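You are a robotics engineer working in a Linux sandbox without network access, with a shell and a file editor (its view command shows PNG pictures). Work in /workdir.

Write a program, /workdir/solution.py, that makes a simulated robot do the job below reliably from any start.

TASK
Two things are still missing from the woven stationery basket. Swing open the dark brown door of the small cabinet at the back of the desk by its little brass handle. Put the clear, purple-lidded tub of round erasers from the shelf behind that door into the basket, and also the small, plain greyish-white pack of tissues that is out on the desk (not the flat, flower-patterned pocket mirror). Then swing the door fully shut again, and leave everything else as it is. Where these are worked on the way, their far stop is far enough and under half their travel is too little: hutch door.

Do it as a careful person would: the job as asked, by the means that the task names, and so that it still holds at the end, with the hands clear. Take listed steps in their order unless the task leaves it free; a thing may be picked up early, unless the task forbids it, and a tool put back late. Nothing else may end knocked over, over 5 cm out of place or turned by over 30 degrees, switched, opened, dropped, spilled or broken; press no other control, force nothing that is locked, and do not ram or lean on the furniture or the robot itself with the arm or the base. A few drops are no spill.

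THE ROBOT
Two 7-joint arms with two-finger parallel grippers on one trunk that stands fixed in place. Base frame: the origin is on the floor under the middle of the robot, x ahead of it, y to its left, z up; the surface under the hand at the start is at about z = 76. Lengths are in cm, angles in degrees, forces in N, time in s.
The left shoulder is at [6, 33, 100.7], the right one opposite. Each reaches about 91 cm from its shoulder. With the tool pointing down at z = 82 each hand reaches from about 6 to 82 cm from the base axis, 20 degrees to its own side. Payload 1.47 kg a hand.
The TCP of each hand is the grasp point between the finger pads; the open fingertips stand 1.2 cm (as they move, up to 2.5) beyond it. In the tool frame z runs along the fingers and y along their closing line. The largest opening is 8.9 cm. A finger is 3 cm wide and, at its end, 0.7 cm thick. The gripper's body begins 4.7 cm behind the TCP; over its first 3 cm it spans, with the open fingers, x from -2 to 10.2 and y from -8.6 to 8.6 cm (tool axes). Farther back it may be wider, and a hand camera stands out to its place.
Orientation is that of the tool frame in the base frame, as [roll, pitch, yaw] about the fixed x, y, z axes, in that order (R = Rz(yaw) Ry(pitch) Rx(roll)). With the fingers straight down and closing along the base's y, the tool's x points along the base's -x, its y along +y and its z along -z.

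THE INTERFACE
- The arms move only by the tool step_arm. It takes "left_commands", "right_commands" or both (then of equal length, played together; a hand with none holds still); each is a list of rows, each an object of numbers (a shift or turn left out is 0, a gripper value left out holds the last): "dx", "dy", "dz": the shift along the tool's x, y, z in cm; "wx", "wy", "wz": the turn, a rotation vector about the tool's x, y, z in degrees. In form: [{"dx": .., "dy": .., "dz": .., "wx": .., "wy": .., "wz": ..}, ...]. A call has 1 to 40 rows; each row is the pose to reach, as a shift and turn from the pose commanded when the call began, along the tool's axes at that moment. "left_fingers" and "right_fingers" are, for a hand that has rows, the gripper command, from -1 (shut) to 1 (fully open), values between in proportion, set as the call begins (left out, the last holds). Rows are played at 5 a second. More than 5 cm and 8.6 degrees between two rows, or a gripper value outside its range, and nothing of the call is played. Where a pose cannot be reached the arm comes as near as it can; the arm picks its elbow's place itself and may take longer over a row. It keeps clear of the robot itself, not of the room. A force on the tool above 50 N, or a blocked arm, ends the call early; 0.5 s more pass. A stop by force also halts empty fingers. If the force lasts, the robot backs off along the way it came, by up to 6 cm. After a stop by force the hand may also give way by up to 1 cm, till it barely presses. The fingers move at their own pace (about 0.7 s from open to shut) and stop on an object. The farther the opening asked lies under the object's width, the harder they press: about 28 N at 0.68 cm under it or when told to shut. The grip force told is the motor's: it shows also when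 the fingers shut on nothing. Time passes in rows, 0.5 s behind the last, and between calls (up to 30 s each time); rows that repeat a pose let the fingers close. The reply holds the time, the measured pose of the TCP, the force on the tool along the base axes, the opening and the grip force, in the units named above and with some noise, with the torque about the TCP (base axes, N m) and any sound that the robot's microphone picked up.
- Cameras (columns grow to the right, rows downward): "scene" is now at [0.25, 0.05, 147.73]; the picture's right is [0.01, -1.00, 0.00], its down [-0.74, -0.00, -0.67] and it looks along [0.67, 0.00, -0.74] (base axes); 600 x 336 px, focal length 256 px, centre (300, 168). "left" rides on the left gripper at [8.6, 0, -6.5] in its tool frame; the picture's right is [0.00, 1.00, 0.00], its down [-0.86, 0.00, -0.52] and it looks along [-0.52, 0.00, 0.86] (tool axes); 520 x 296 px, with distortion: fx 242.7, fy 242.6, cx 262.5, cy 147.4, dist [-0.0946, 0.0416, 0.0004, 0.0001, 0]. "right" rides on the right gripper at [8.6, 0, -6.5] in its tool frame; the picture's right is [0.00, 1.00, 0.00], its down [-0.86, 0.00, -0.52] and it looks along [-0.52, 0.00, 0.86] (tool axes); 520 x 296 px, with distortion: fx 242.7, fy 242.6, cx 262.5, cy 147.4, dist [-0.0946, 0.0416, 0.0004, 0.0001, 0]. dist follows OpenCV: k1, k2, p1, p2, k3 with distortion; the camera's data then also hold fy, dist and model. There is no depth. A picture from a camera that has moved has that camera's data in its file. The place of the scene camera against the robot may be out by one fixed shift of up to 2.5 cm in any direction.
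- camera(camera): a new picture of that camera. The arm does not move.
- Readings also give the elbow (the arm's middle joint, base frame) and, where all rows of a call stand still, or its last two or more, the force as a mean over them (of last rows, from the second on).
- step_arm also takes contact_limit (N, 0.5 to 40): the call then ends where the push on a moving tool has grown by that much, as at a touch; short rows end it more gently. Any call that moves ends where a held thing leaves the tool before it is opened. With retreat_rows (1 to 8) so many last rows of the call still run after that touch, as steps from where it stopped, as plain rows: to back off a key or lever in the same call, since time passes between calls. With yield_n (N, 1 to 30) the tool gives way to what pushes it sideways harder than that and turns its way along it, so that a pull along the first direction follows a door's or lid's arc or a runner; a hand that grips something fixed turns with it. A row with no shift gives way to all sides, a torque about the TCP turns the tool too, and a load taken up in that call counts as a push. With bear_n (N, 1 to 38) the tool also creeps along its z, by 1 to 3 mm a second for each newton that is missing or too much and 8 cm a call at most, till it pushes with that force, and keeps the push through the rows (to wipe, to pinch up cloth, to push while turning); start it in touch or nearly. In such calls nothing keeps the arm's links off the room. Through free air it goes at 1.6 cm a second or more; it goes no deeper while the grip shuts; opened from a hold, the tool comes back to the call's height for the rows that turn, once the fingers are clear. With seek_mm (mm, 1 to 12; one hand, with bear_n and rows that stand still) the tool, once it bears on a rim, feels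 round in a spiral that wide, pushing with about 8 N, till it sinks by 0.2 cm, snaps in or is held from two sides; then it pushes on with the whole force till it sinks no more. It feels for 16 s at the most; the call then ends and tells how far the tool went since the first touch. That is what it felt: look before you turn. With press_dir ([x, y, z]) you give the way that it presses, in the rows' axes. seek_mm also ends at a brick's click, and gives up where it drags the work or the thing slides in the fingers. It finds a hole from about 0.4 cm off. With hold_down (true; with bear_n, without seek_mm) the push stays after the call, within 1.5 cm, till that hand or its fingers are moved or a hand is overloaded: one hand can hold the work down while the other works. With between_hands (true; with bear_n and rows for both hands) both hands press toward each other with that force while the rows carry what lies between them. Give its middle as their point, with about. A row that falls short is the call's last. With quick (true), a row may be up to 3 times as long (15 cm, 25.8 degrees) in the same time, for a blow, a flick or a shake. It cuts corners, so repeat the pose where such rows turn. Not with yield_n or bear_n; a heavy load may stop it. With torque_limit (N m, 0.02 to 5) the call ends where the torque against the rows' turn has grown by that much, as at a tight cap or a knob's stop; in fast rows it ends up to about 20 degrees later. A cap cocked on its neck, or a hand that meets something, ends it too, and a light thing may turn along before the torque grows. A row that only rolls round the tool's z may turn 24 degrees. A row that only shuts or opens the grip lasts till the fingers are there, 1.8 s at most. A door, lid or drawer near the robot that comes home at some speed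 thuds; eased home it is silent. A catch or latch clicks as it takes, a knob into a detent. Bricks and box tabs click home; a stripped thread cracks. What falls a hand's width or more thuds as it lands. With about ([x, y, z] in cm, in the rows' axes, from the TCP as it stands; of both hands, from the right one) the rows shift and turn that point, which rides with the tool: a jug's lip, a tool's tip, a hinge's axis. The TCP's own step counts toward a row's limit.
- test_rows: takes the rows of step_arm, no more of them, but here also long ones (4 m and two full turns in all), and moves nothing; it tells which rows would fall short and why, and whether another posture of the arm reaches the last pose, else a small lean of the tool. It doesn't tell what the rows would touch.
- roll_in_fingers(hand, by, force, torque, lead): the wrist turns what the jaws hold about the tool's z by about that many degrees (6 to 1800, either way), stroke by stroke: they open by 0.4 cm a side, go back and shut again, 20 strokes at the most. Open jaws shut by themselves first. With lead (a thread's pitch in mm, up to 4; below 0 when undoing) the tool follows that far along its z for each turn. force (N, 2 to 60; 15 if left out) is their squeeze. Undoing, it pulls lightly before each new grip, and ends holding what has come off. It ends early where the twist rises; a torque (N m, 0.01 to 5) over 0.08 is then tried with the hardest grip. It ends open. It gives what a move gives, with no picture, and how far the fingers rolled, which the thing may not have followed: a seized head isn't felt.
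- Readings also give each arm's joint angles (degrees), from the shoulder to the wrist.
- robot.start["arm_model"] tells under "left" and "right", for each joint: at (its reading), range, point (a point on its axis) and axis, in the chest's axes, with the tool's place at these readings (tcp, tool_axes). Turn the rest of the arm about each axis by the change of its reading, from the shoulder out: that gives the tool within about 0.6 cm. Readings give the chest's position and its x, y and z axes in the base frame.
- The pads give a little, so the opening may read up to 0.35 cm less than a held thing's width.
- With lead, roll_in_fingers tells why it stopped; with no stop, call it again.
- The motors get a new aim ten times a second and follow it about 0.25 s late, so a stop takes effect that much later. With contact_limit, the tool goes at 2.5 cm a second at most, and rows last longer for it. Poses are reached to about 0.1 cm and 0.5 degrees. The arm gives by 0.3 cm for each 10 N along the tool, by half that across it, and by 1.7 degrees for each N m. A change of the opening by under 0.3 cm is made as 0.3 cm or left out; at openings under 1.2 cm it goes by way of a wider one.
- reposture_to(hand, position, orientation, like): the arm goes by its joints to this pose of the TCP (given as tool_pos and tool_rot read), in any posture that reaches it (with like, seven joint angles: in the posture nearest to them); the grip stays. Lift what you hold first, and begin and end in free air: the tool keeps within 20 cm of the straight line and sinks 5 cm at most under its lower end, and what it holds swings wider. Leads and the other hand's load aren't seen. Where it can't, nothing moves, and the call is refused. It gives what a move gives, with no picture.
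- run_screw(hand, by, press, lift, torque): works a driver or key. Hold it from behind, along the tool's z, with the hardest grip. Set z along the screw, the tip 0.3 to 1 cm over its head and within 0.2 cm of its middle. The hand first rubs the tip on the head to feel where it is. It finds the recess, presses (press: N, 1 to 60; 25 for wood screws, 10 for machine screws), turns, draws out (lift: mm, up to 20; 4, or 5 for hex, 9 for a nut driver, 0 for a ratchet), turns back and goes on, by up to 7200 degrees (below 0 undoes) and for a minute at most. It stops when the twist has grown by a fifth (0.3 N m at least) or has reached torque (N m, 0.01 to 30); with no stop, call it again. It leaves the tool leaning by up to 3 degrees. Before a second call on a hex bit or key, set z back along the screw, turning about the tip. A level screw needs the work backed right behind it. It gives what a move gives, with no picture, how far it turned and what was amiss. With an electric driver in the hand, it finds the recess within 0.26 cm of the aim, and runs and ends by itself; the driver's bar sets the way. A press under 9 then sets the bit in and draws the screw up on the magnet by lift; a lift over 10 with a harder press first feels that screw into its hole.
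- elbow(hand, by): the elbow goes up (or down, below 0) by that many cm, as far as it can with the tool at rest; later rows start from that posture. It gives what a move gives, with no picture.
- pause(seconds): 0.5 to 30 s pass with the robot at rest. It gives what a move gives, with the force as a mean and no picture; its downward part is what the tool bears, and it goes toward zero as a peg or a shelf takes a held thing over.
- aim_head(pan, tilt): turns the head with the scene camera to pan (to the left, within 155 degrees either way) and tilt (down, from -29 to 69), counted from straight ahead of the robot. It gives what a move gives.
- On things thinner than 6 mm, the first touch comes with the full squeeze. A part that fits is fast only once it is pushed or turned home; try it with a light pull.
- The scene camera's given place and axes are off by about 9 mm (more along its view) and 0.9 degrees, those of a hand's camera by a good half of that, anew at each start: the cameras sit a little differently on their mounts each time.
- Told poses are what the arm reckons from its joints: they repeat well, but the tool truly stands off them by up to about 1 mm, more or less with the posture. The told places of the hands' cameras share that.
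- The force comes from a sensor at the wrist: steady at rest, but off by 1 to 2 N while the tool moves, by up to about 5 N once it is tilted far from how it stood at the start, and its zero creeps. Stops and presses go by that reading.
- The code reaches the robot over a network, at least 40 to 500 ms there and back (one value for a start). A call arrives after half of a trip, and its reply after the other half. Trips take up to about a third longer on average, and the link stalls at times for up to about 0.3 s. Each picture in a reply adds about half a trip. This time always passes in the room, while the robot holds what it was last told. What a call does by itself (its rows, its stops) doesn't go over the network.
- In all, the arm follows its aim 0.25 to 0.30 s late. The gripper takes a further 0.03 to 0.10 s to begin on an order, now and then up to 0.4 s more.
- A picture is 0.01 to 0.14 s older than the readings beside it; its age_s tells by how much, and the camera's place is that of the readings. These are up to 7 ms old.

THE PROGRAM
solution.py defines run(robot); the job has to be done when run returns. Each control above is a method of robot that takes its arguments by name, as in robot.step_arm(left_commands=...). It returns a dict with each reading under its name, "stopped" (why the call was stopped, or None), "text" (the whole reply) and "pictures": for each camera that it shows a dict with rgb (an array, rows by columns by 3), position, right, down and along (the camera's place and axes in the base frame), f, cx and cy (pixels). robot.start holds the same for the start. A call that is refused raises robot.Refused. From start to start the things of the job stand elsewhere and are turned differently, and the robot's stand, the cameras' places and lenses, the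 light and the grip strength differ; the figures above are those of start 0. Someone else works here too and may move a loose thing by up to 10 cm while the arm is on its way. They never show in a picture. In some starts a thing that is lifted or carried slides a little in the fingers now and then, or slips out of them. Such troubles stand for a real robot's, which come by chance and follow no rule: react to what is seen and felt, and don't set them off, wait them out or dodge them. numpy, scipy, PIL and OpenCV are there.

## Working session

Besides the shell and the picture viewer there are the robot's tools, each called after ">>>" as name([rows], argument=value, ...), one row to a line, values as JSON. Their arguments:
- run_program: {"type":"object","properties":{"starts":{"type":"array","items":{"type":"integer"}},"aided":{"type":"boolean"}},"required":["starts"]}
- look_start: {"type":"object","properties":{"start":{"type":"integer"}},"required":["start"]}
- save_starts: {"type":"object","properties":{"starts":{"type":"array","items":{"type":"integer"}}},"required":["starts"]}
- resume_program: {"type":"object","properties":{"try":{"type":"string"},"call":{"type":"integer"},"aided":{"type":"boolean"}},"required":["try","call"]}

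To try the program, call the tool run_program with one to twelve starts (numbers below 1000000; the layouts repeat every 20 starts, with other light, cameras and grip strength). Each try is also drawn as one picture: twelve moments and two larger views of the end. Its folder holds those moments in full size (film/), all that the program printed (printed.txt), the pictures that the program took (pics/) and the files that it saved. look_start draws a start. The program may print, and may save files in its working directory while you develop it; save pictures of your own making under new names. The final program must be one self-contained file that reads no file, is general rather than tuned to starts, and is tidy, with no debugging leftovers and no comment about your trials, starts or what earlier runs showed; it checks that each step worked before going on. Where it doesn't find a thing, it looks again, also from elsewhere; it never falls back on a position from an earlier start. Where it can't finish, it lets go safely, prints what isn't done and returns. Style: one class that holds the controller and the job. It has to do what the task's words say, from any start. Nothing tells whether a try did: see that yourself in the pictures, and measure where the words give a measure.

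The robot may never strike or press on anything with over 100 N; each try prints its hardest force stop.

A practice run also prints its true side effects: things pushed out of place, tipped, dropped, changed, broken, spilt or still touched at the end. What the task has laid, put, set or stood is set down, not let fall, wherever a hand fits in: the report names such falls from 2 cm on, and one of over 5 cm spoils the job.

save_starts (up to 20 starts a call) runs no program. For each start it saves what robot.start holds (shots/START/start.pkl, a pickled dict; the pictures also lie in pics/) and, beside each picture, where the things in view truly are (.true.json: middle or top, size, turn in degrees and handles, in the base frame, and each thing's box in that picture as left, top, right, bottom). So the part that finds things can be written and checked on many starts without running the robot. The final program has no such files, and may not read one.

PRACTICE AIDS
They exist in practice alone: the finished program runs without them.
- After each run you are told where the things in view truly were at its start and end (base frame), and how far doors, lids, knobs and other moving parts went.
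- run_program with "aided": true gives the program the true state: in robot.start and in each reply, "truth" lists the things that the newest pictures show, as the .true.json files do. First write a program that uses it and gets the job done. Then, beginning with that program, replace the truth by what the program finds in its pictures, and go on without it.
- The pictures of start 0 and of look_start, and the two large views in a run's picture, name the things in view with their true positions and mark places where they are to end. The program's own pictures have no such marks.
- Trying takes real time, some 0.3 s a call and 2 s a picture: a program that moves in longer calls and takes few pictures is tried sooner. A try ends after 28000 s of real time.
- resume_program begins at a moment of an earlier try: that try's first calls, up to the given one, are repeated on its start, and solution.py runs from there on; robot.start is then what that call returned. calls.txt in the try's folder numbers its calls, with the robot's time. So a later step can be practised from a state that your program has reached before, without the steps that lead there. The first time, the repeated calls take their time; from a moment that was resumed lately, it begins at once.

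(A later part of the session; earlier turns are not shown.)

View /workdir/pics/z.png

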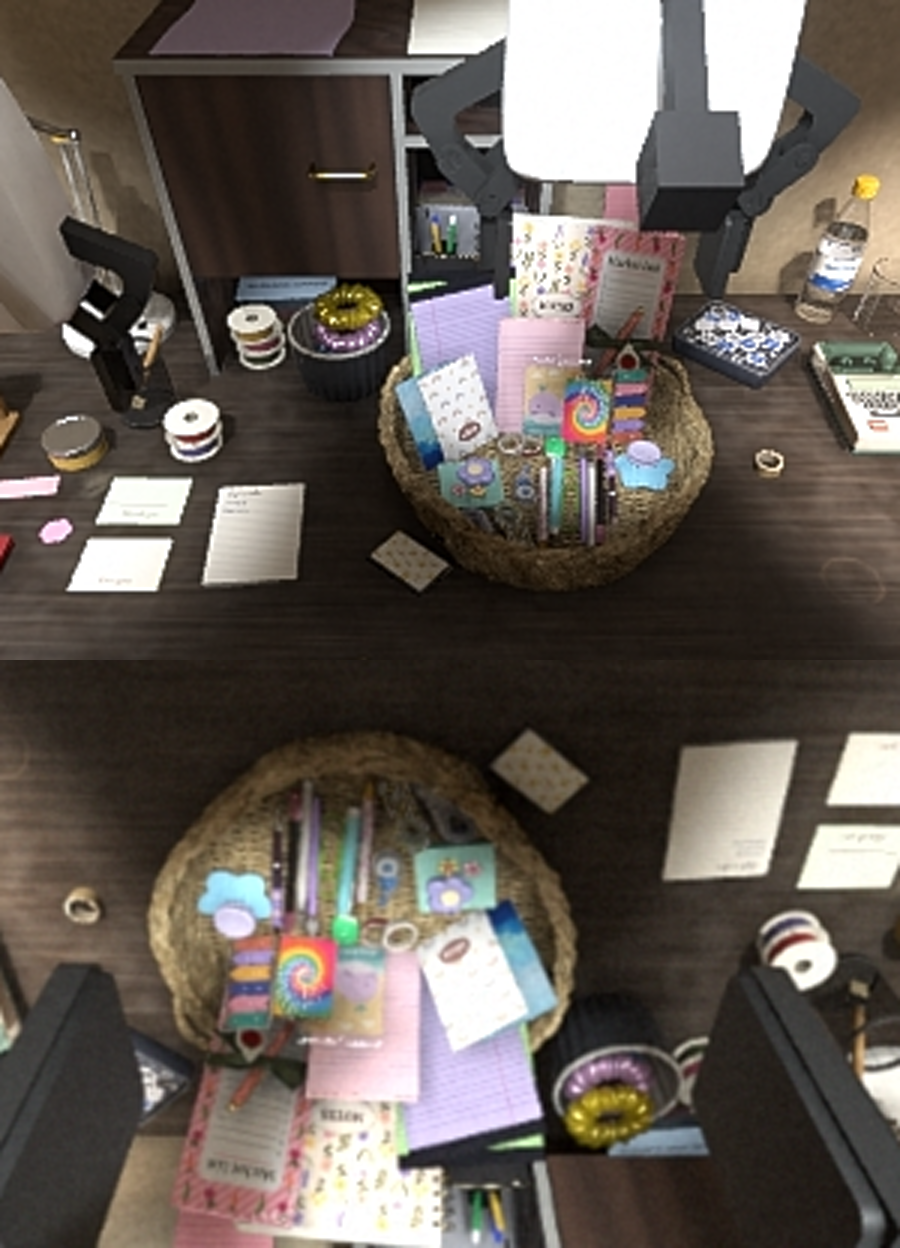

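```bash
mkdir -p /workdir/dev; cd /workdir/dev; cat > lib.py <<'E'
import time, pickle
import numpy as np, cv2
from scipy.spatial.transform import Rotation as Rot

def rpy(R): return Rot.from_matrix(R).as_euler('xyz', degrees=True)
def mat(r): return Rot.from_euler('xyz', r, degrees=True).as_matrix()
def frame(z, x):
    z=np.array(z,float); z/=np.linalg.norm(z); x=np.array(x,float); x-=z*(x@z); x/=np.linalg.norm(x)
    return np.column_stack([x,np.cross(z,x),z])
def Rz(a): return Rot.from_euler('z',a,degrees=True).as_matrix()
def Ry(a): return Rot.from_euler('y',a,degrees=True).as_matrix()
def Rx(a): return Rot.from_euler('x',a,degrees=True).as_matrix()

class Arm:
    def __init__(s, m, chest):
        s.at=np.array(m['at']); s.lim=np.array(m['range']); s.pt=np.array(m['point'])+chest
        s.ax=np.array(m['axis']); s.ax/=np.linalg.norm(s.ax,axis=1)[:,None]
        s.tcp=np.array(m['tcp'])+chest; s.R=np.array(m['tool_axes']).T
        u,_,v=np.linalg.svd(s.R); s.R=u@v
    def fk(s,q):
        Rs=Rot.from_rotvec(s.ax*np.radians(np.array(q)-s.at)[:,None]).as_matrix()
        R=np.eye(3); t=np.zeros(3); P=[];A=[]
        for i in range(7):
            P.append(R@s.pt[i]+t); A.append(R@s.ax[i])
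            t=t+R@(s.pt[i]-Rs[i]@s.pt[i]); R=R@Rs[i]
        return R@s.tcp+t, R@s.R, np.array(P), np.array(A)
    def ik(s,p,R,q,it=100):
        q=np.array(q,float)
        for _ in range(it):
            tp,tR,P,A=s.fk(q)
            e=np.r_[p-tp, 20*Rot.from_matrix(R@tR.T).as_rotvec()]
            n=np.linalg.norm(e)
            if n<0.02: break
            J=np.vstack([np.cross(A,tp-P).T,20*A.T])
            dq=np.degrees(J.T@np.linalg.solve(J@J.T+(1+0.5*n)*np.eye(6),e))
            dq*=min(1,15/np.abs(dq).max())
            q=np.clip(q+dq,s.lim[:,0]+2,s.lim[:,1]-2)
        return q,n

class Base:
    def __init__(s, robot):
        s.r=robot; s.last=dict(robot.start); s.n=0; s.log=[]
        s.arm={h:Arm(robot.start['arm_model'][h],np.array(robot.start['chest position'])) for h in('left','right')}
    def take(s,rep):
        s.last.update(rep); return rep
    def pose(s,h): return np.array(s.last[h+'_tool_pos']), mat(s.last[h+'_tool_rot'])
    def show(s,h,tag=''):
        l=s.last
        print(tag,h,'t',l['clock'],'pos',l[h+'_tool_pos'],'rot',l[h+'_tool_rot'],'F',l[h+'_force'],'M',l[h+'_moment'],'w',l[h+'_grip_width'],l[h+'_gripper_force'],'q',l[h+'_joint angles'],'el',l[h+'_elbow'],'STOP',l['stopped'])
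    def rows(s,h,way,step=4.0,turn=7.0):
        p0,R0=s.pose(h); rows=[]; pa,Ra=p0,R0
        for p,R in way:
            p=np.array(p,float)
            rv=Rot.from_matrix(Ra.T@R).as_rotvec()
            n=max(1,int(np.ceil(max(np.linalg.norm(p-pa)/step,np.degrees(np.linalg.norm(rv))/turn))))
            for k in range(1,n+1):
                rows.append((pa+(p-pa)*k/n, Ra@Rot.from_rotvec(rv*k/n).as_matrix()))
            pa,Ra=p,R
        return rows
    def rel(s,h,rows):
        p0,R0=s.pose(h); out=[]
        for p,R in rows:
            d=R0.T@(p-p0); w=Rot.from_matrix(R0.T@R).as_rotvec(degrees=True)
            out.append(dict(zip(('dx','dy','dz','wx','wy','wz'),map(float,np.r_[d,w]))))
        return out
    def path(s,h,way,step=4.0,turn=7.0,fingers=None,**kw):
        rows=s.rows(h,way,step,turn)
        while rows:
            a={h+'_commands':s.rel(h,rows[:40])}; rows=rows[40:]
            if fingers is not None: a[h+'_fingers']=fingers
            rep=s.take(s.r.step_arm(**a,**kw))
            if rep['stopped']: print('STOPPED',rep['stopped']); break
        return rep
    def move(s,h,p,R=None,**kw):
        if R is None: R=s.pose(h)[1]
        return s.path(h,[(p,R)],**kw)
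    def grip(s,h,v,n=1):
        return s.take(s.r.step_arm(**{h+'_commands':[{}]*n,h+'_fingers':v}))
    def repost(s,h,p,R,like=None):
        a=dict(hand=h,position=[float(v) for v in p],orientation=[float(v) for v in rpy(R)])
        if like is not None: a['like']=[float(v) for v in like]
        return s.take(s.r.reposture_to(**a))
    def snap(s,c,tag=None):
        rep=s.r.camera(camera=c); s.take(rep); pic=rep['pictures'][c]
        tag=tag or 'p%02d'%s.n; s.n+=1
        pickle.dump(dict(pic,truth=rep.get('truth'),last={k:v for k,v in s.last.items() if k not in('pictures','text')}),open(f'{tag}_{c}.pkl','wb'))
        return pic
    def truth(s,name):
        for t in s.last.get('truth',[]):
            if name in t['name']: return t
E
cat > ikexp.py <<'E'
from lib import *
s=pickle.load(open('../shots/0/start.pkl','rb'))
A={h:Arm(s['arm_model'][h],np.array(s['chest position'])) for h in('left','right')}
np.set_printoptions(precision=1,suppress=True)
for h in A:
    p,R,P,X=A[h].fk(np.zeros(7)); print(h,p,R,P,X,sep='\n')
s1=pickle.load(open('../shots/9/start.pkl','rb'))
print(A['left'].fk(s1['left_joint angles'])[:2], s1['left_tool_pos'])
rng=np.random.default_rng(0)
for name,x in(('camright',[0,-1,0]),('camleft',[0,1,0]),('camup',[0,0,1]),('camdown',[0,0,-1])):
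    print(name)
    for k in range(12):
        q0=A['left'].at+rng.normal(0,1,7)*np.array([20,20,30,20,90,60,90])*(k>0)
        q,n=A['left'].ik(np.array([84,13.5,107.]),frame([1,0,0],x),q0,200)
        if n<0.1: print(k,q,A['left'].fk(q)[2][3],A['left'].fk(q)[2][5])
E
python3 ikexp.py
```

```text
left
[ -4.1  33.  188.9]
[[-1. -0. -0.]
 [ 0. -1.  0.]
 [-0.  0.  1.]]
[[  6.   33.  100.7]
 [  6.   33.  100.7]
 [  6.   33.  130. ]
 [ 11.2  33.  130. ]
 [  3.5  33.  164.2]
 [  3.5  33.  164.2]
 [ -4.1  33.  173.9]]
[[ 0.  0. -1.]
 [ 0.  1.  0.]
 [ 0. -0. -1.]
 [ 0.  1. -0.]
 [ 0. -0. -1.]
 [ 0.  1. -0.]
 [ 0. -0. -1.]]
right
[ -4.1 -33.  188.9]
[[-1. -0. -0.]
 [ 0. -1.  0.]
 [-0.  0.  1.]]
[[  6.  -33.  100.7]
 [  6.  -33.  100.7]
 [  6.  -33.  130. ]
 [ 11.2 -33.  130. ]
 [  3.5 -33.  164.2]
 [  3.5 -33.  164.2]
 [ -4.1 -33.  173.9]]
[[ 0.  0.  1.]
 [ 0.  1.  0.]
 [ 0.  0.  1.]
 [ 0.  1.  0.]
 [-0.  0.  1.]
 [ 0.  1. -0.]
 [-0.  0.  1.]]
(array([ 31.9,   2.3, 117.9]), array([[-1.,  0., -0.],
       [ 0.,  1.,  0.],
       [ 0.,  0., -1.]])) [31.98, 2.31, 117.98]
camright
0 [ 46.7  57.5 -43.9  82.9  29.3 -33.3 -77.8] [ 27.   16.  113.3] [59.3 15.1 99.6]
2 [  61.5   82.1  -87.5   67.7  164.8    6.1 -173. ] [ 24.5  10.  104.5] [ 59.3   6.  106.1]
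4 [ 48.6  58.9 -48.2  83.7  27.3 -32.4 -72.4] [ 26.7  15.4 112.8] [59.3 15.8 99.8]
5 [ 154.5 -112.   -62.2   87.5  173.    54.9  -30.5] [33.4 40.9 92. ] [ 59.3  20.  103.1]
8 [  56.3   90.4 -105.8   84.4  -25.2  -31.6   31. ] [ 26.5  11.4 101.9] [ 59.3  20.  110.9]
9 [  61.5   82.1  -87.5   67.7  164.8    6.1 -173. ] [ 24.5  10.  104.5] [ 59.3   6.  106.1]
10 [  61.5   82.1  -87.5   67.7  164.8    6.1 -173. ] [ 24.5  10.  104.5] [ 59.3   6.  106.1]
11 [ 149.   -65.2 -103.7   86.3 -162.8   50.6   14. ] [ 31.9  42.6 111.9] [ 59.3  20.9 108.8]
camleft
0 [  40.4   41.2  -34.5   76.6 -144.5   21.1 -101.2] [ 25.1  20.7 119.9] [ 59.3  15.  114.5]
2 [ 34.3  52.2 -19.8  78.9  35.  -38.7  78. ] [ 28.6  19.7 114.8] [59.3 11.9 99.6]
3 [  29.4   37.2  -18.2   78.5 -144.8   25.7 -111.2] [ 25.7  23.8 121. ] [ 59.3  16.3 114.1]
5 [  46.4   45.   -44.5   75.2 -145.2   17.9  -93.3] [ 24.8  18.6 118.8] [ 59.3  13.9 114.6]
6 [  31.8   37.9  -21.7   78.1 -144.6   24.8 -109.4] [ 25.6  23.1 120.8] [ 59.3  16.  114.2]
7 [ 46.1  57.1 -42.5  82.7  29.8 -33.6 100.6] [ 27.1  16.2 113.4] [59.3 14.9 99.5]
8 [  36.2   39.3  -28.1   77.4 -144.4   23.  -105.5] [ 25.3  21.9 120.4] [ 59.3  15.5 114.3]
9 [  31.2   37.7  -20.7   78.2 -144.6   25.  -109.9] [ 25.6  23.3 120.9] [ 59.3  16.1 114.1]
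10 [ 159.1  -47.8 -126.    84.3 -154.5   43.7 -148. ] [ 29.7  37.5 118.1] [ 59.3  19.9 111. ]
11 [  40.2   41.1  -34.2   76.6 -144.5   21.2 -101.5] [ 25.1  20.7 119.9] [ 59.3  15.  114.4]
camup
0 [ 173.   -76.2 -100.8   67.5   14.2  -58.7  -84.8] [ 35.1  31.4 106.7] [ 59.3   5.9 106.3]
4 [  51.6   50.1  -54.4   73.3 -147.2   14.2 -173. ] [ 24.5  16.5 117.1] [ 59.3  12.6 114.5]
5 [  40.8   41.4  -35.1   76.5 -144.5   20.9  169.2] [ 25.1  20.5 119.8] [ 59.3  14.9 114.5]
6 [  51.6   50.1  -54.4   73.3 -147.2   14.2 -173. ] [ 24.5  16.5 117.1] [ 59.3  12.6 114.5]
7 [ -33.1   80.4   89.7   87.2 -170.2   54.1   89.8] [ 33.1  44.4 105.6] [ 59.3  21.1 107. ]
8 [  51.6   50.1  -54.4   73.3 -147.2   14.2 -173. ] [ 24.5  16.5 117.1] [ 59.3  12.6 114.5]
9 [  51.6   50.1  -54.4   73.3 -147.2   14.2 -173. ] [ 24.5  16.5 117.1] [ 59.3  12.6 114.5]
10 [  1.   60.5  45.9  70.6  27.2 -53.1 -59.3] [ 33.2  28.8 111.9] [ 59.3   7.  103.1]
11 [  54.6   54.4  -61.    71.8 -150.1   11.6 -163.8] [ 24.4  15.  115.7] [ 59.3  11.4 114.3]
camdown
0 [ 58.2  81.  -90.9  87.1 -11.4 -29.1 -87.2] [ 25.7  11.2 105.4] [ 59.3  21.1 107.4]
1 [ 150.1  -61.8 -107.1   86.  -161.2   49.6  -72.8] [ 31.5  41.9 113.2] [ 59.3  20.8 109.2]
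2 [ 154.5 -112.   -62.2   87.5  173.    54.9 -120.5] [33.4 40.9 92. ] [ 59.3  20.  103.1]
3 [  42.1   42.1  -37.3   76.2 -144.6   20.3   -9.2] [ 25.   20.1 119.6] [ 59.3  14.7 114.5]
4 [ 147.   -85.9  -85.8   87.5 -173.    54.9  -95.4] [ 33.4  44.5 103.2] [ 59.3  21.1 106.3]
5 [ 154.8  -52.9 -117.9   85.  -157.    46.2  -63.7] [ 30.5  39.4 116.4] [ 59.3  20.3 110.4]
6 [  38.    40.   -30.8   77.1 -144.4   22.2  -13.8] [ 25.2  21.4 120.2] [ 59.3  15.3 114.4]
7 [  45.    56.4  -40.3   82.3   30.7  -34.1 -171.9] [ 27.2  16.6 113.6] [59.3 14.6 99.5]
8 [ 61.   77.6 -83.9  66.8 173.    5.1  83.2] [ 24.5  10.4 106.4] [ 59.3   6.  107.9]
9 [  50.3   60.5  -52.3   84.4   25.   -31.6 -156.8] [ 26.5  14.8 112.3] [ 59.3  16.5 100. ]
10 [  57.8   74.3  -80.    87.7    0.6  -28.6 -109.1] [ 25.5  11.7 107.7] [ 59.3  20.7 104.5]
11 [  56.8   70.6  -73.5   87.4    7.5  -28.8 -121.6] [ 25.6  12.2 109. ] [ 59.3  20.  103. ]
```

```bash
cd /workdir/dev; cat > e1.py <<'E'

def run(robot):
    b=Base(robot)
    print([m for m in dir(robot) if not m.startswith('_')])
    D=mat([180,0,180])
    rep=b.move('right',[30,-40,120],D); print(rep['text'], list(rep.keys()), list(rep['pictures'].keys()))
    b.move('left',[30,48,120],D); b.show('left')
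    rep=b.take(robot.aim_head(pan=5,tilt=35)); print(rep['text'], list(rep['pictures'].keys()))
    b.snap('scene')
    # camera straight down over the basket
    T=Ry(31)@D
    for p,R in (([55,-10,112],D),([62,-10,108],Ry(15)@D),([58,-2,104],Ry(10)@D),([58,-18,104],Ry(10)@D),([42,-10,100],Ry(-15)@D)):
        b.move('right',p,R); b.show('right'); b.snap('right')
    b.move('right',[30,-40,120],D)
    for p,R in (([50,20,112],Ry(-55)@D),([60,35,110],Rz(-20)@Ry(-55)@D),([60,45,110],Rz(10)@Ry(-45)@D),([66,16,114],Ry(-60)@D),([72,14,113],Ry(-65)@D)):
        b.move('left',p,R); b.show('left'); b.snap('left')
E
cat lib.py e1.py > ../solution.py
```

```text
(no output)
```

>>> run_program(starts=[0], aided=true)

```text
start 0: the program ran to its end; ended at 35 s after 25 calls; force stops 0; side effects: none; picture: runs/003_start0/film.png
truly, at the start (base frame, cm): hutch door middle [89.6, 21.1, 104.5], turned to 0.0 degrees (shut 0.0, open 100.0); woven basket middle [68.3, -10.5, 80.9], turned -90.0 degrees; mini tissue pack middle [35.7, 10.6, 79.7], turned -75.0 degrees
truly, at the end (base frame, cm): hutch door middle [89.6, 21.1, 104.5], turned to 0.0 degrees (shut 0.0, open 100.0); woven basket middle [68.3, -10.5, 80.9], turned -90.0 degrees; mini tissue pack middle [35.7, 10.6, 79.7], turned -75.0 degrees; wrapping cloth middle [100.0, 22.8, 118.4], its own corners [[90.0, 33.2, 118.4], [89.4, 13.5, 118.4], [109.3, 12.8, 118.6], [109.9, 32.5, 118.4]], 100% lying open; yellow satin scrunchie middle [89.4, 15.0, 87.4], turned -10.0 degrees; purple legal pad middle [79.3, -1.6, 86.3], turned -68.0 degrees; pink satin scrunchie middle [87.3, 15.1, 85.0], turned -30.0 degrees; green legal pad middle [81.7, -0.9, 86.2], turned -85.0 degrees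; letter sheet middle [99.7, -2.0, 118.4], its own corners [[90.2, 5.4, 118.4], [90.2, -9.4, 118.4], [109.2, -9.4, 118.4], [109.2, 5.4, 118.4]], 100% lying open; blue pocket notebook cover middle [73.2, 2.3, 82.1], turned to -0.0 degrees (shut 0.0, open 175.0); yellow mini pen middle [95.6, 2.6, 92.3], turned -90.0 degrees; black zip pouch middle [90.6, -1.9, 91.2], turned -90.0 degrees; green mini pen middle [95.6, 1.1, 92.3], turned -90.0 degrees; rainbow pocket notebook cover middle [74.4, -0.3, 82.2], turned to -0.0 degrees (shut 0.0, open 175.0); blue mini pen middle [97.2, 2.6, 92.3], turned -90.0 degrees; white mini pen middle [97.2, 1.1, 92.3], turned -90.0 degrees
truly, parts that move: hutch door turns from 0 (shut) to 100 (open) degrees: 0 at the start, 0 to 0 on the way, 0 at the end; lemon print bag clip lever turns from 0 (shut) to 20 (open) degrees: -0 at the start, -0 to -0 on the way, -0 at the end; grey floral bag clip lever turns from 0 (shut) to 20 (open) degrees: -0 at the start, -0 to -0 on the way, -0 at the end; correction tape supply reel turns from 0 (shut) to 360 (open) degrees: -0 at the start, -0 to -0 on the way, -0 at the end; tomato gift tag turns from -40 (shut) to 40 (open) degrees: -0 at the start, -0 to -0 on the way, -0 at the end; floral notebook cover turns from 0 (shut) to 185 (open) degrees: -0 at the start, -0 to -0 on the way, -0 at the end; blue pocket notebook cover turns from 0 (shut) to 175 (open) degrees: -0 at the start, -0 to -0 on the way, -0 at the end; rainbow pocket notebook cover turns from 0 (shut) to 175 (open) degrees: -0 at the start, -0 to -0 on the way, -0 at the end
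23.8, -161.9]
left_elbow: [-2.41, 53.8, 120.3]
right_tool_pos: [29.99, -39.99, 120.01]
right_tool_rot: [-179.9, 0.0, 180.0]
right_force: [0.0, -0.1, 0.0]
right_moment: [0.01, 0.01, 0.0]
right_grip_width: 8.87
right_gripper_force: 0.1
right_joint angles: [48.3, -48.2, -27.9, 107.8, -22.7, 115.1, -161.2]
right_elbow: [-4.6, -48.6, 123.7]
chest position: [-0.0, -0.0, 100.69]
chest axes: [[1.0, 0.0, 0.0], [0.0, 1.0, 0.0], [0.0, 0.0, 1.0]]
head pan, tilt: [5.1, 35.0] []
 right t 10.2 pos [55.03, -10.1, 112.24] rot [-180.0, 0.0, 180.0] F [0.0, 0.2, -0.2] M [-0.04, 0.0, 0.0] w 8.87 0.1 q [54.1, 17.9, -37.8, 72.3, 10.8, 93.3, -161.8] el [16.19, -24.4, 127.3] STOP None
 right t 12.2 pos [59.87, -10.13, 109.19] rot [179.9, -10.5, 179.9] F [0.2, 0.1, 0.1] M [0.0, 0.03, 0.0] w 8.87 0.1 q [26.4, 50.1, -26.3, 20.9, 24.9, 120.7, -161.6] el [29.89, -23.71, 115.89] STOP None
 right t 14.2 pos [57.92, -1.91, 104.02] rot [-180.0, -10.1, -179.9] F [0.0, 0.5, 0.0] M [-0.06, 0.0, 0.01] w 8.87 0.0 q [39.1, 42.3, -23.1, 45.0, 19.4, 104.2, -156.4] el [25.41, -19.89, 119.11] STOP None
 right t 17.2 pos [58.11, -17.86, 103.77] rot [-180.0, -10.2, -179.9] F [0.2, 0.1, -0.1] M [-0.02, 0.02, 0.0] w 8.87 0.1 q [36.3, 24.8, -29.3, 74.2, 13.3, 94.1, -172.1] el [20.81, -25.28, 125.4] STOP None
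 right t 19.6 pos [41.97, -10.02, 99.99] rot [179.9, 15.2, -180.0] F [0.2, 0.3, 0.0] M [-0.04, 0.03, -0.01] w 8.87 0.1 q [55.3, -19.3, -17.0, 133.7, -18.5, 54.0, -131.9] el [4.51, -37.9, 130.0] STOP None
 left t 25.6 pos [49.94, 20.03, 111.93] rot [-179.9, 54.6, -179.7] F [-0.3, -0.3, 0.0] M [0.01, -0.04, 0.02] w 8.87 0.0 q [66.7, -44.2, -34.5, 142.1, -76.6, 47.5, -107.4] el [1.89, 50.1, 124.71] STOP None
 left t 27.8 pos [60.2, 34.92, 110.12] rot [179.5, 55.4, 159.2] F [0.0, -0.2, 0.3] M [0.02, 0.02, 0.01] w 8.87 0.1 q [77.2, -60.4, -69.8, 129.7, -72.1, 31.4, -159.5] el [5.41, 58.08, 116.68] STOP None
 left t 30.0 pos [59.88, 45.09, 110.1] rot [179.9, 45.2, -169.8] F [-0.1, -0.5, 0.0] M [0.04, -0.01, 0.04] w 8.87 0.1 q [68.2, -44.9, -65.5, 124.0, -70.1, 43.8, -136.7] el [3.31, 52.5, 123.0] STOP None
 left t 32.8 pos [66.12, 16.01, 113.94] rot [-180.0, 59.6, -179.9] F [0.1, -0.4, 0.2] M [0.01, 0.03, 0.04] w 8.87 0.0 q [99.3, -12.3, -77.6, 113.7, -75.1, 26.0, -106.0] el [11.89, 37.22, 129.6] STOP None
 left t 34.7 pos [71.9, 13.9, 113.0] rot [-179.8, 65.1, -179.9] F [-0.2, -0.7, 0.2] M [0.02, 0.02, 0.09] w 8.87 0.1 q [137.6, -21.3, -111.0, 102.5, -94.3, 30.4, -94.2] el [18.51, 37.8, 127.29] STOP None
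```

```bash
cd /workdir/runs/003_start0; ls . pics film; head -c 2500 printed.txt; cat calls.txt | cut -c1-200
```

```text
.:
calls.txt
film
film.png
p00_scene.pkl
p01_right.pkl
p02_right.pkl
p03_right.pkl
p04_right.pkl
p05_right.pkl
p06_left.pkl
p07_left.pkl
p08_left.pkl
p09_left.pkl
p10_left.pkl
pics
printed.txt
solution.py

film:
00_0s.png
01_6s.png
02_6s.png
03_6s.png
04_12s.png
05_18s.png
06_18s.png
07_23s.png
08_28s.png
09_33s.png
10_33s.png
11_35s.png

pics:
000_left.json
000_left.png
000_right.json
000_right.png
000_scene.json
000_scene.png
005_scene.json
005_scene.png
007_right.json
007_right.png
010_right.json
010_right.png
012_right.json
012_right.png
014_right.json
014_right.png
017_right.json
017_right.png
021_left.json
021_left.png
023_left.json
023_left.png
026_left.json
026_left.png
028_left.json
028_left.png
031_left.json
031_left.png
['Refused', 'start']
clock: 2.5
left_tool_pos: [31.87, 22.8, 121.05]
left_tool_rot: [-179.9, 0.0, -180.0]
left_force: [0.1, 0.1, -0.2]
left_moment: [-0.01, 0.02, 0.0]
left_grip_width: 8.87
left_gripper_force: 0.1
left_joint angles: [62.7, -35.2, -22.3, 103.7, -13.3, 108.9, -140.3]
left_elbow: [1.8, 45.4, 127.39]
right_tool_pos: [30.01, -39.98, 119.96]
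right_tool_rot: [179.9, -0.1, -179.9]
right_force: [0.3, 0.4, 0.1]
right_moment: [-0.06, 0.06, 0.0]
right_grip_width: 8.87
right_gripper_force: 0.0
right_joint angles: [48.4, -48.3, -28.0, 107.8, -22.6, 115.1, -161.2]
right_elbow: [-4.61, -48.7, 123.71]
right joints allow a turn about the tool's z of: [360.0, -70.0]
chest position: [-0.0, 0.01, 100.69]
chest axes: [[1.0, 0.0, 0.0], [0.0, 1.0, -0.0001], [0.0, 0.0001, 1.0]]
head pan, tilt: [0.3, 47.7] ['stopped', 'text', 'clock', 'left_tool_pos', 'left_tool_rot', 'left_force', 'left_moment', 'left_grip_width', 'left_gripper_force', 'left_joint angles', 'left_elbow', 'right_tool_pos', 'right_tool_rot', 'right_force', 'right_moment', 'right_grip_width', 'right_gripper_force', 'right_joint angles', 'right_elbow', "right joints allow a turn about the tool's z of", 'chest position', 'chest axes', 'head pan, tilt', 'truth', 'pictures'] []
 left t 4.7 pos [29.96, 48.03, 120.0] rot [-179.7, 0.0, -180.0] F [0.1, -0.1, 0.0] M [0.0, 0.01, -0.01] w 8.87 0.1 q [60.5, -56.9, -35.1, 101.9, -35.1, 123.9, -162.1] el [-2.3, 53.81, 120.29] STOP None
clock: 6.1
left_tool_pos: [29.96, 47.93, 119.97]
left_tool_rot: [-179.9, 0.0, -180.0]
left_force: [0.2, -0.1, -0.1]
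left_moment: [0.0, 0.03, -0.01]
left_grip_width: 8.87
left_gripper_force: 0.2
left_joint angles: [60.4, -56.8, -34.9, 102.1, -35.1, 123.8, -161.9]
left_elbow: [-2.41, 53.8, 120.3]
right_tool_pos: [29.99, -39.99, 120.01]
right_tool_rot: [-179.9, 0.0, 180.0]
right_force: [0.0, -0.1, 0.0]
right_moment: [0.01, 0.01, 0.0]
right_grip_width: 8.87
right_gripper_force: 0.1
right_joint angles: [48.3, -48.2, -27.9, 107.8, -22.7, 115.1, -161.2]
right_elbow: [-4.6, -48.6, 123.7]
chest position: [-0.0, -0.0, 100.69]
chest axes: [[1.0, 0.0, 0.0], [0.0, 1.0, 0.0], [0.0, 0.0, 1.0]]
head pan, tilt: [5.1, 35.0] []
 right t 10.2 pos [55.03, -10.1, 112.24] rot [-180.0, 0.0, 180.0] F [0.0, 0.2, -0.2] M [-0.04, 0.0, 0.0] w 8.87 0.1 q [54.1, 17.9, -37.8, 72.3, 10.8, 93.3, -161.8] el [16.19, -24.4, 127.3] STOP None
 right t 12.2 pos [59.87, -10.13, 109.19] rot [179.9, -10.5, 179.9] F [0.2, 0.1, 0.1] M [0.0, 0.03, 0.0] w 8.87 0.1 q [26.4, 50.1, -1 2.5 s step_arm
2 4.7 s step_arm
3 6.1 s aim_head
4 6.4 s camera
5 10.2 s step_arm
6 10.4 s camera
7 12.2 s step_arm
8 12.5 s camera
9 14.2 s step_arm
10 14.5 s camera
11 17.2 s step_arm
12 17.5 s camera
13 19.6 s step_arm
14 19.9 s camera
15 23.0 s step_arm
16 25.6 s step_arm
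17 25.9 s camera
18 27.8 s step_arm
19 28.1 s camera
20 30.0 s step_arm
21 30.3 s camera
22 32.8 s step_arm
23 33.1 s camera
24 34.7 s step_arm
25 35.0 s camera
```

View /workdir/runs/003_start0/film.png

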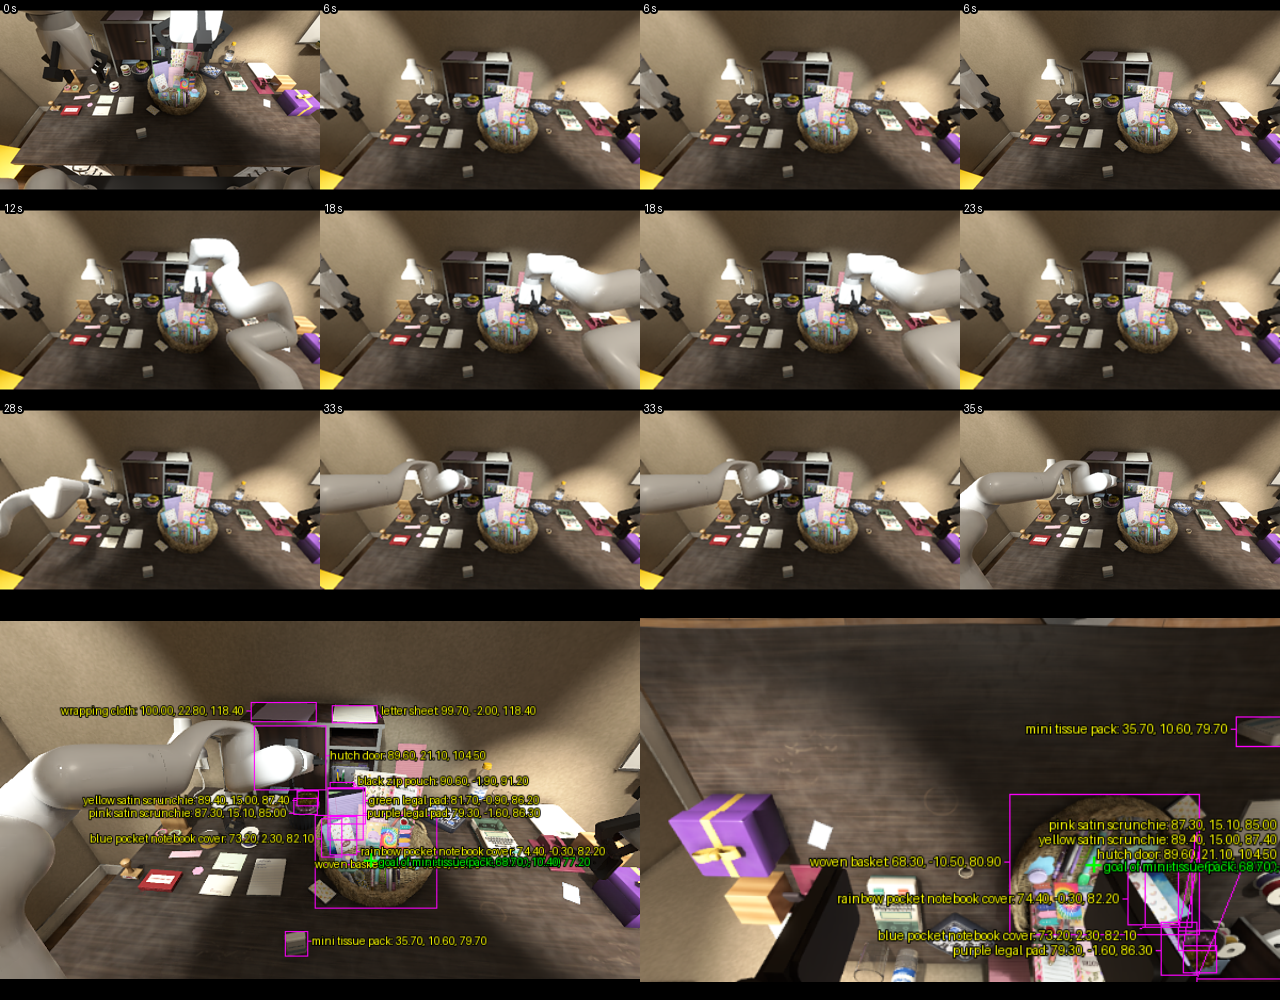

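```bash
cd /workdir; cat > dev/sheet.py <<'E'
import sys, cv2, numpy as np
out=sys.argv[1]; cols=int(sys.argv[2]); sc=float(sys.argv[3]); ims=[]
for f in sys.argv[4:]:
    im=cv2.imread(f)
    if 'scene' not in f and 'noflip' not in out and 'flip' in out: im=im[::-1,::-1]
    im=cv2.resize(im,None,fx=sc,fy=sc,interpolation=cv2.INTER_CUBIC if sc>1 else cv2.INTER_AREA)
    cv2.putText(im,f.split('/')[-3][-12:]+' '+f.split('/')[-1][:-4] if f.count('/')>1 else f,(4,14),0,0.45,(0,255,255),1); ims.append(im)
H=max(i.shape[0] for i in ims); W=max(i.shape[1] for i in ims)
ims=[cv2.copyMakeBorder(i,0,H-i.shape[0],0,W-i.shape[1],0) for i in ims]
while len(ims)%cols: ims.append(np.zeros_like(ims[0]))
cv2.imwrite(out,np.vstack([np.hstack(ims[i:i+cols]) for i in range(0,len(ims),cols)]))
E
R=runs/003_start0/pics; python3 dev/sheet.py pics/flip_a.png 2 1.6 $R/007_right.png $R/010_right.png $R/012_right.png $R/014_right.png $R/017_right.png $R/005_scene.png;  python3 dev/sheet.py pics/flip_b.png 2 1.5 $R/02*_left.png $R/031_left.png
```

```text
(no output)
```

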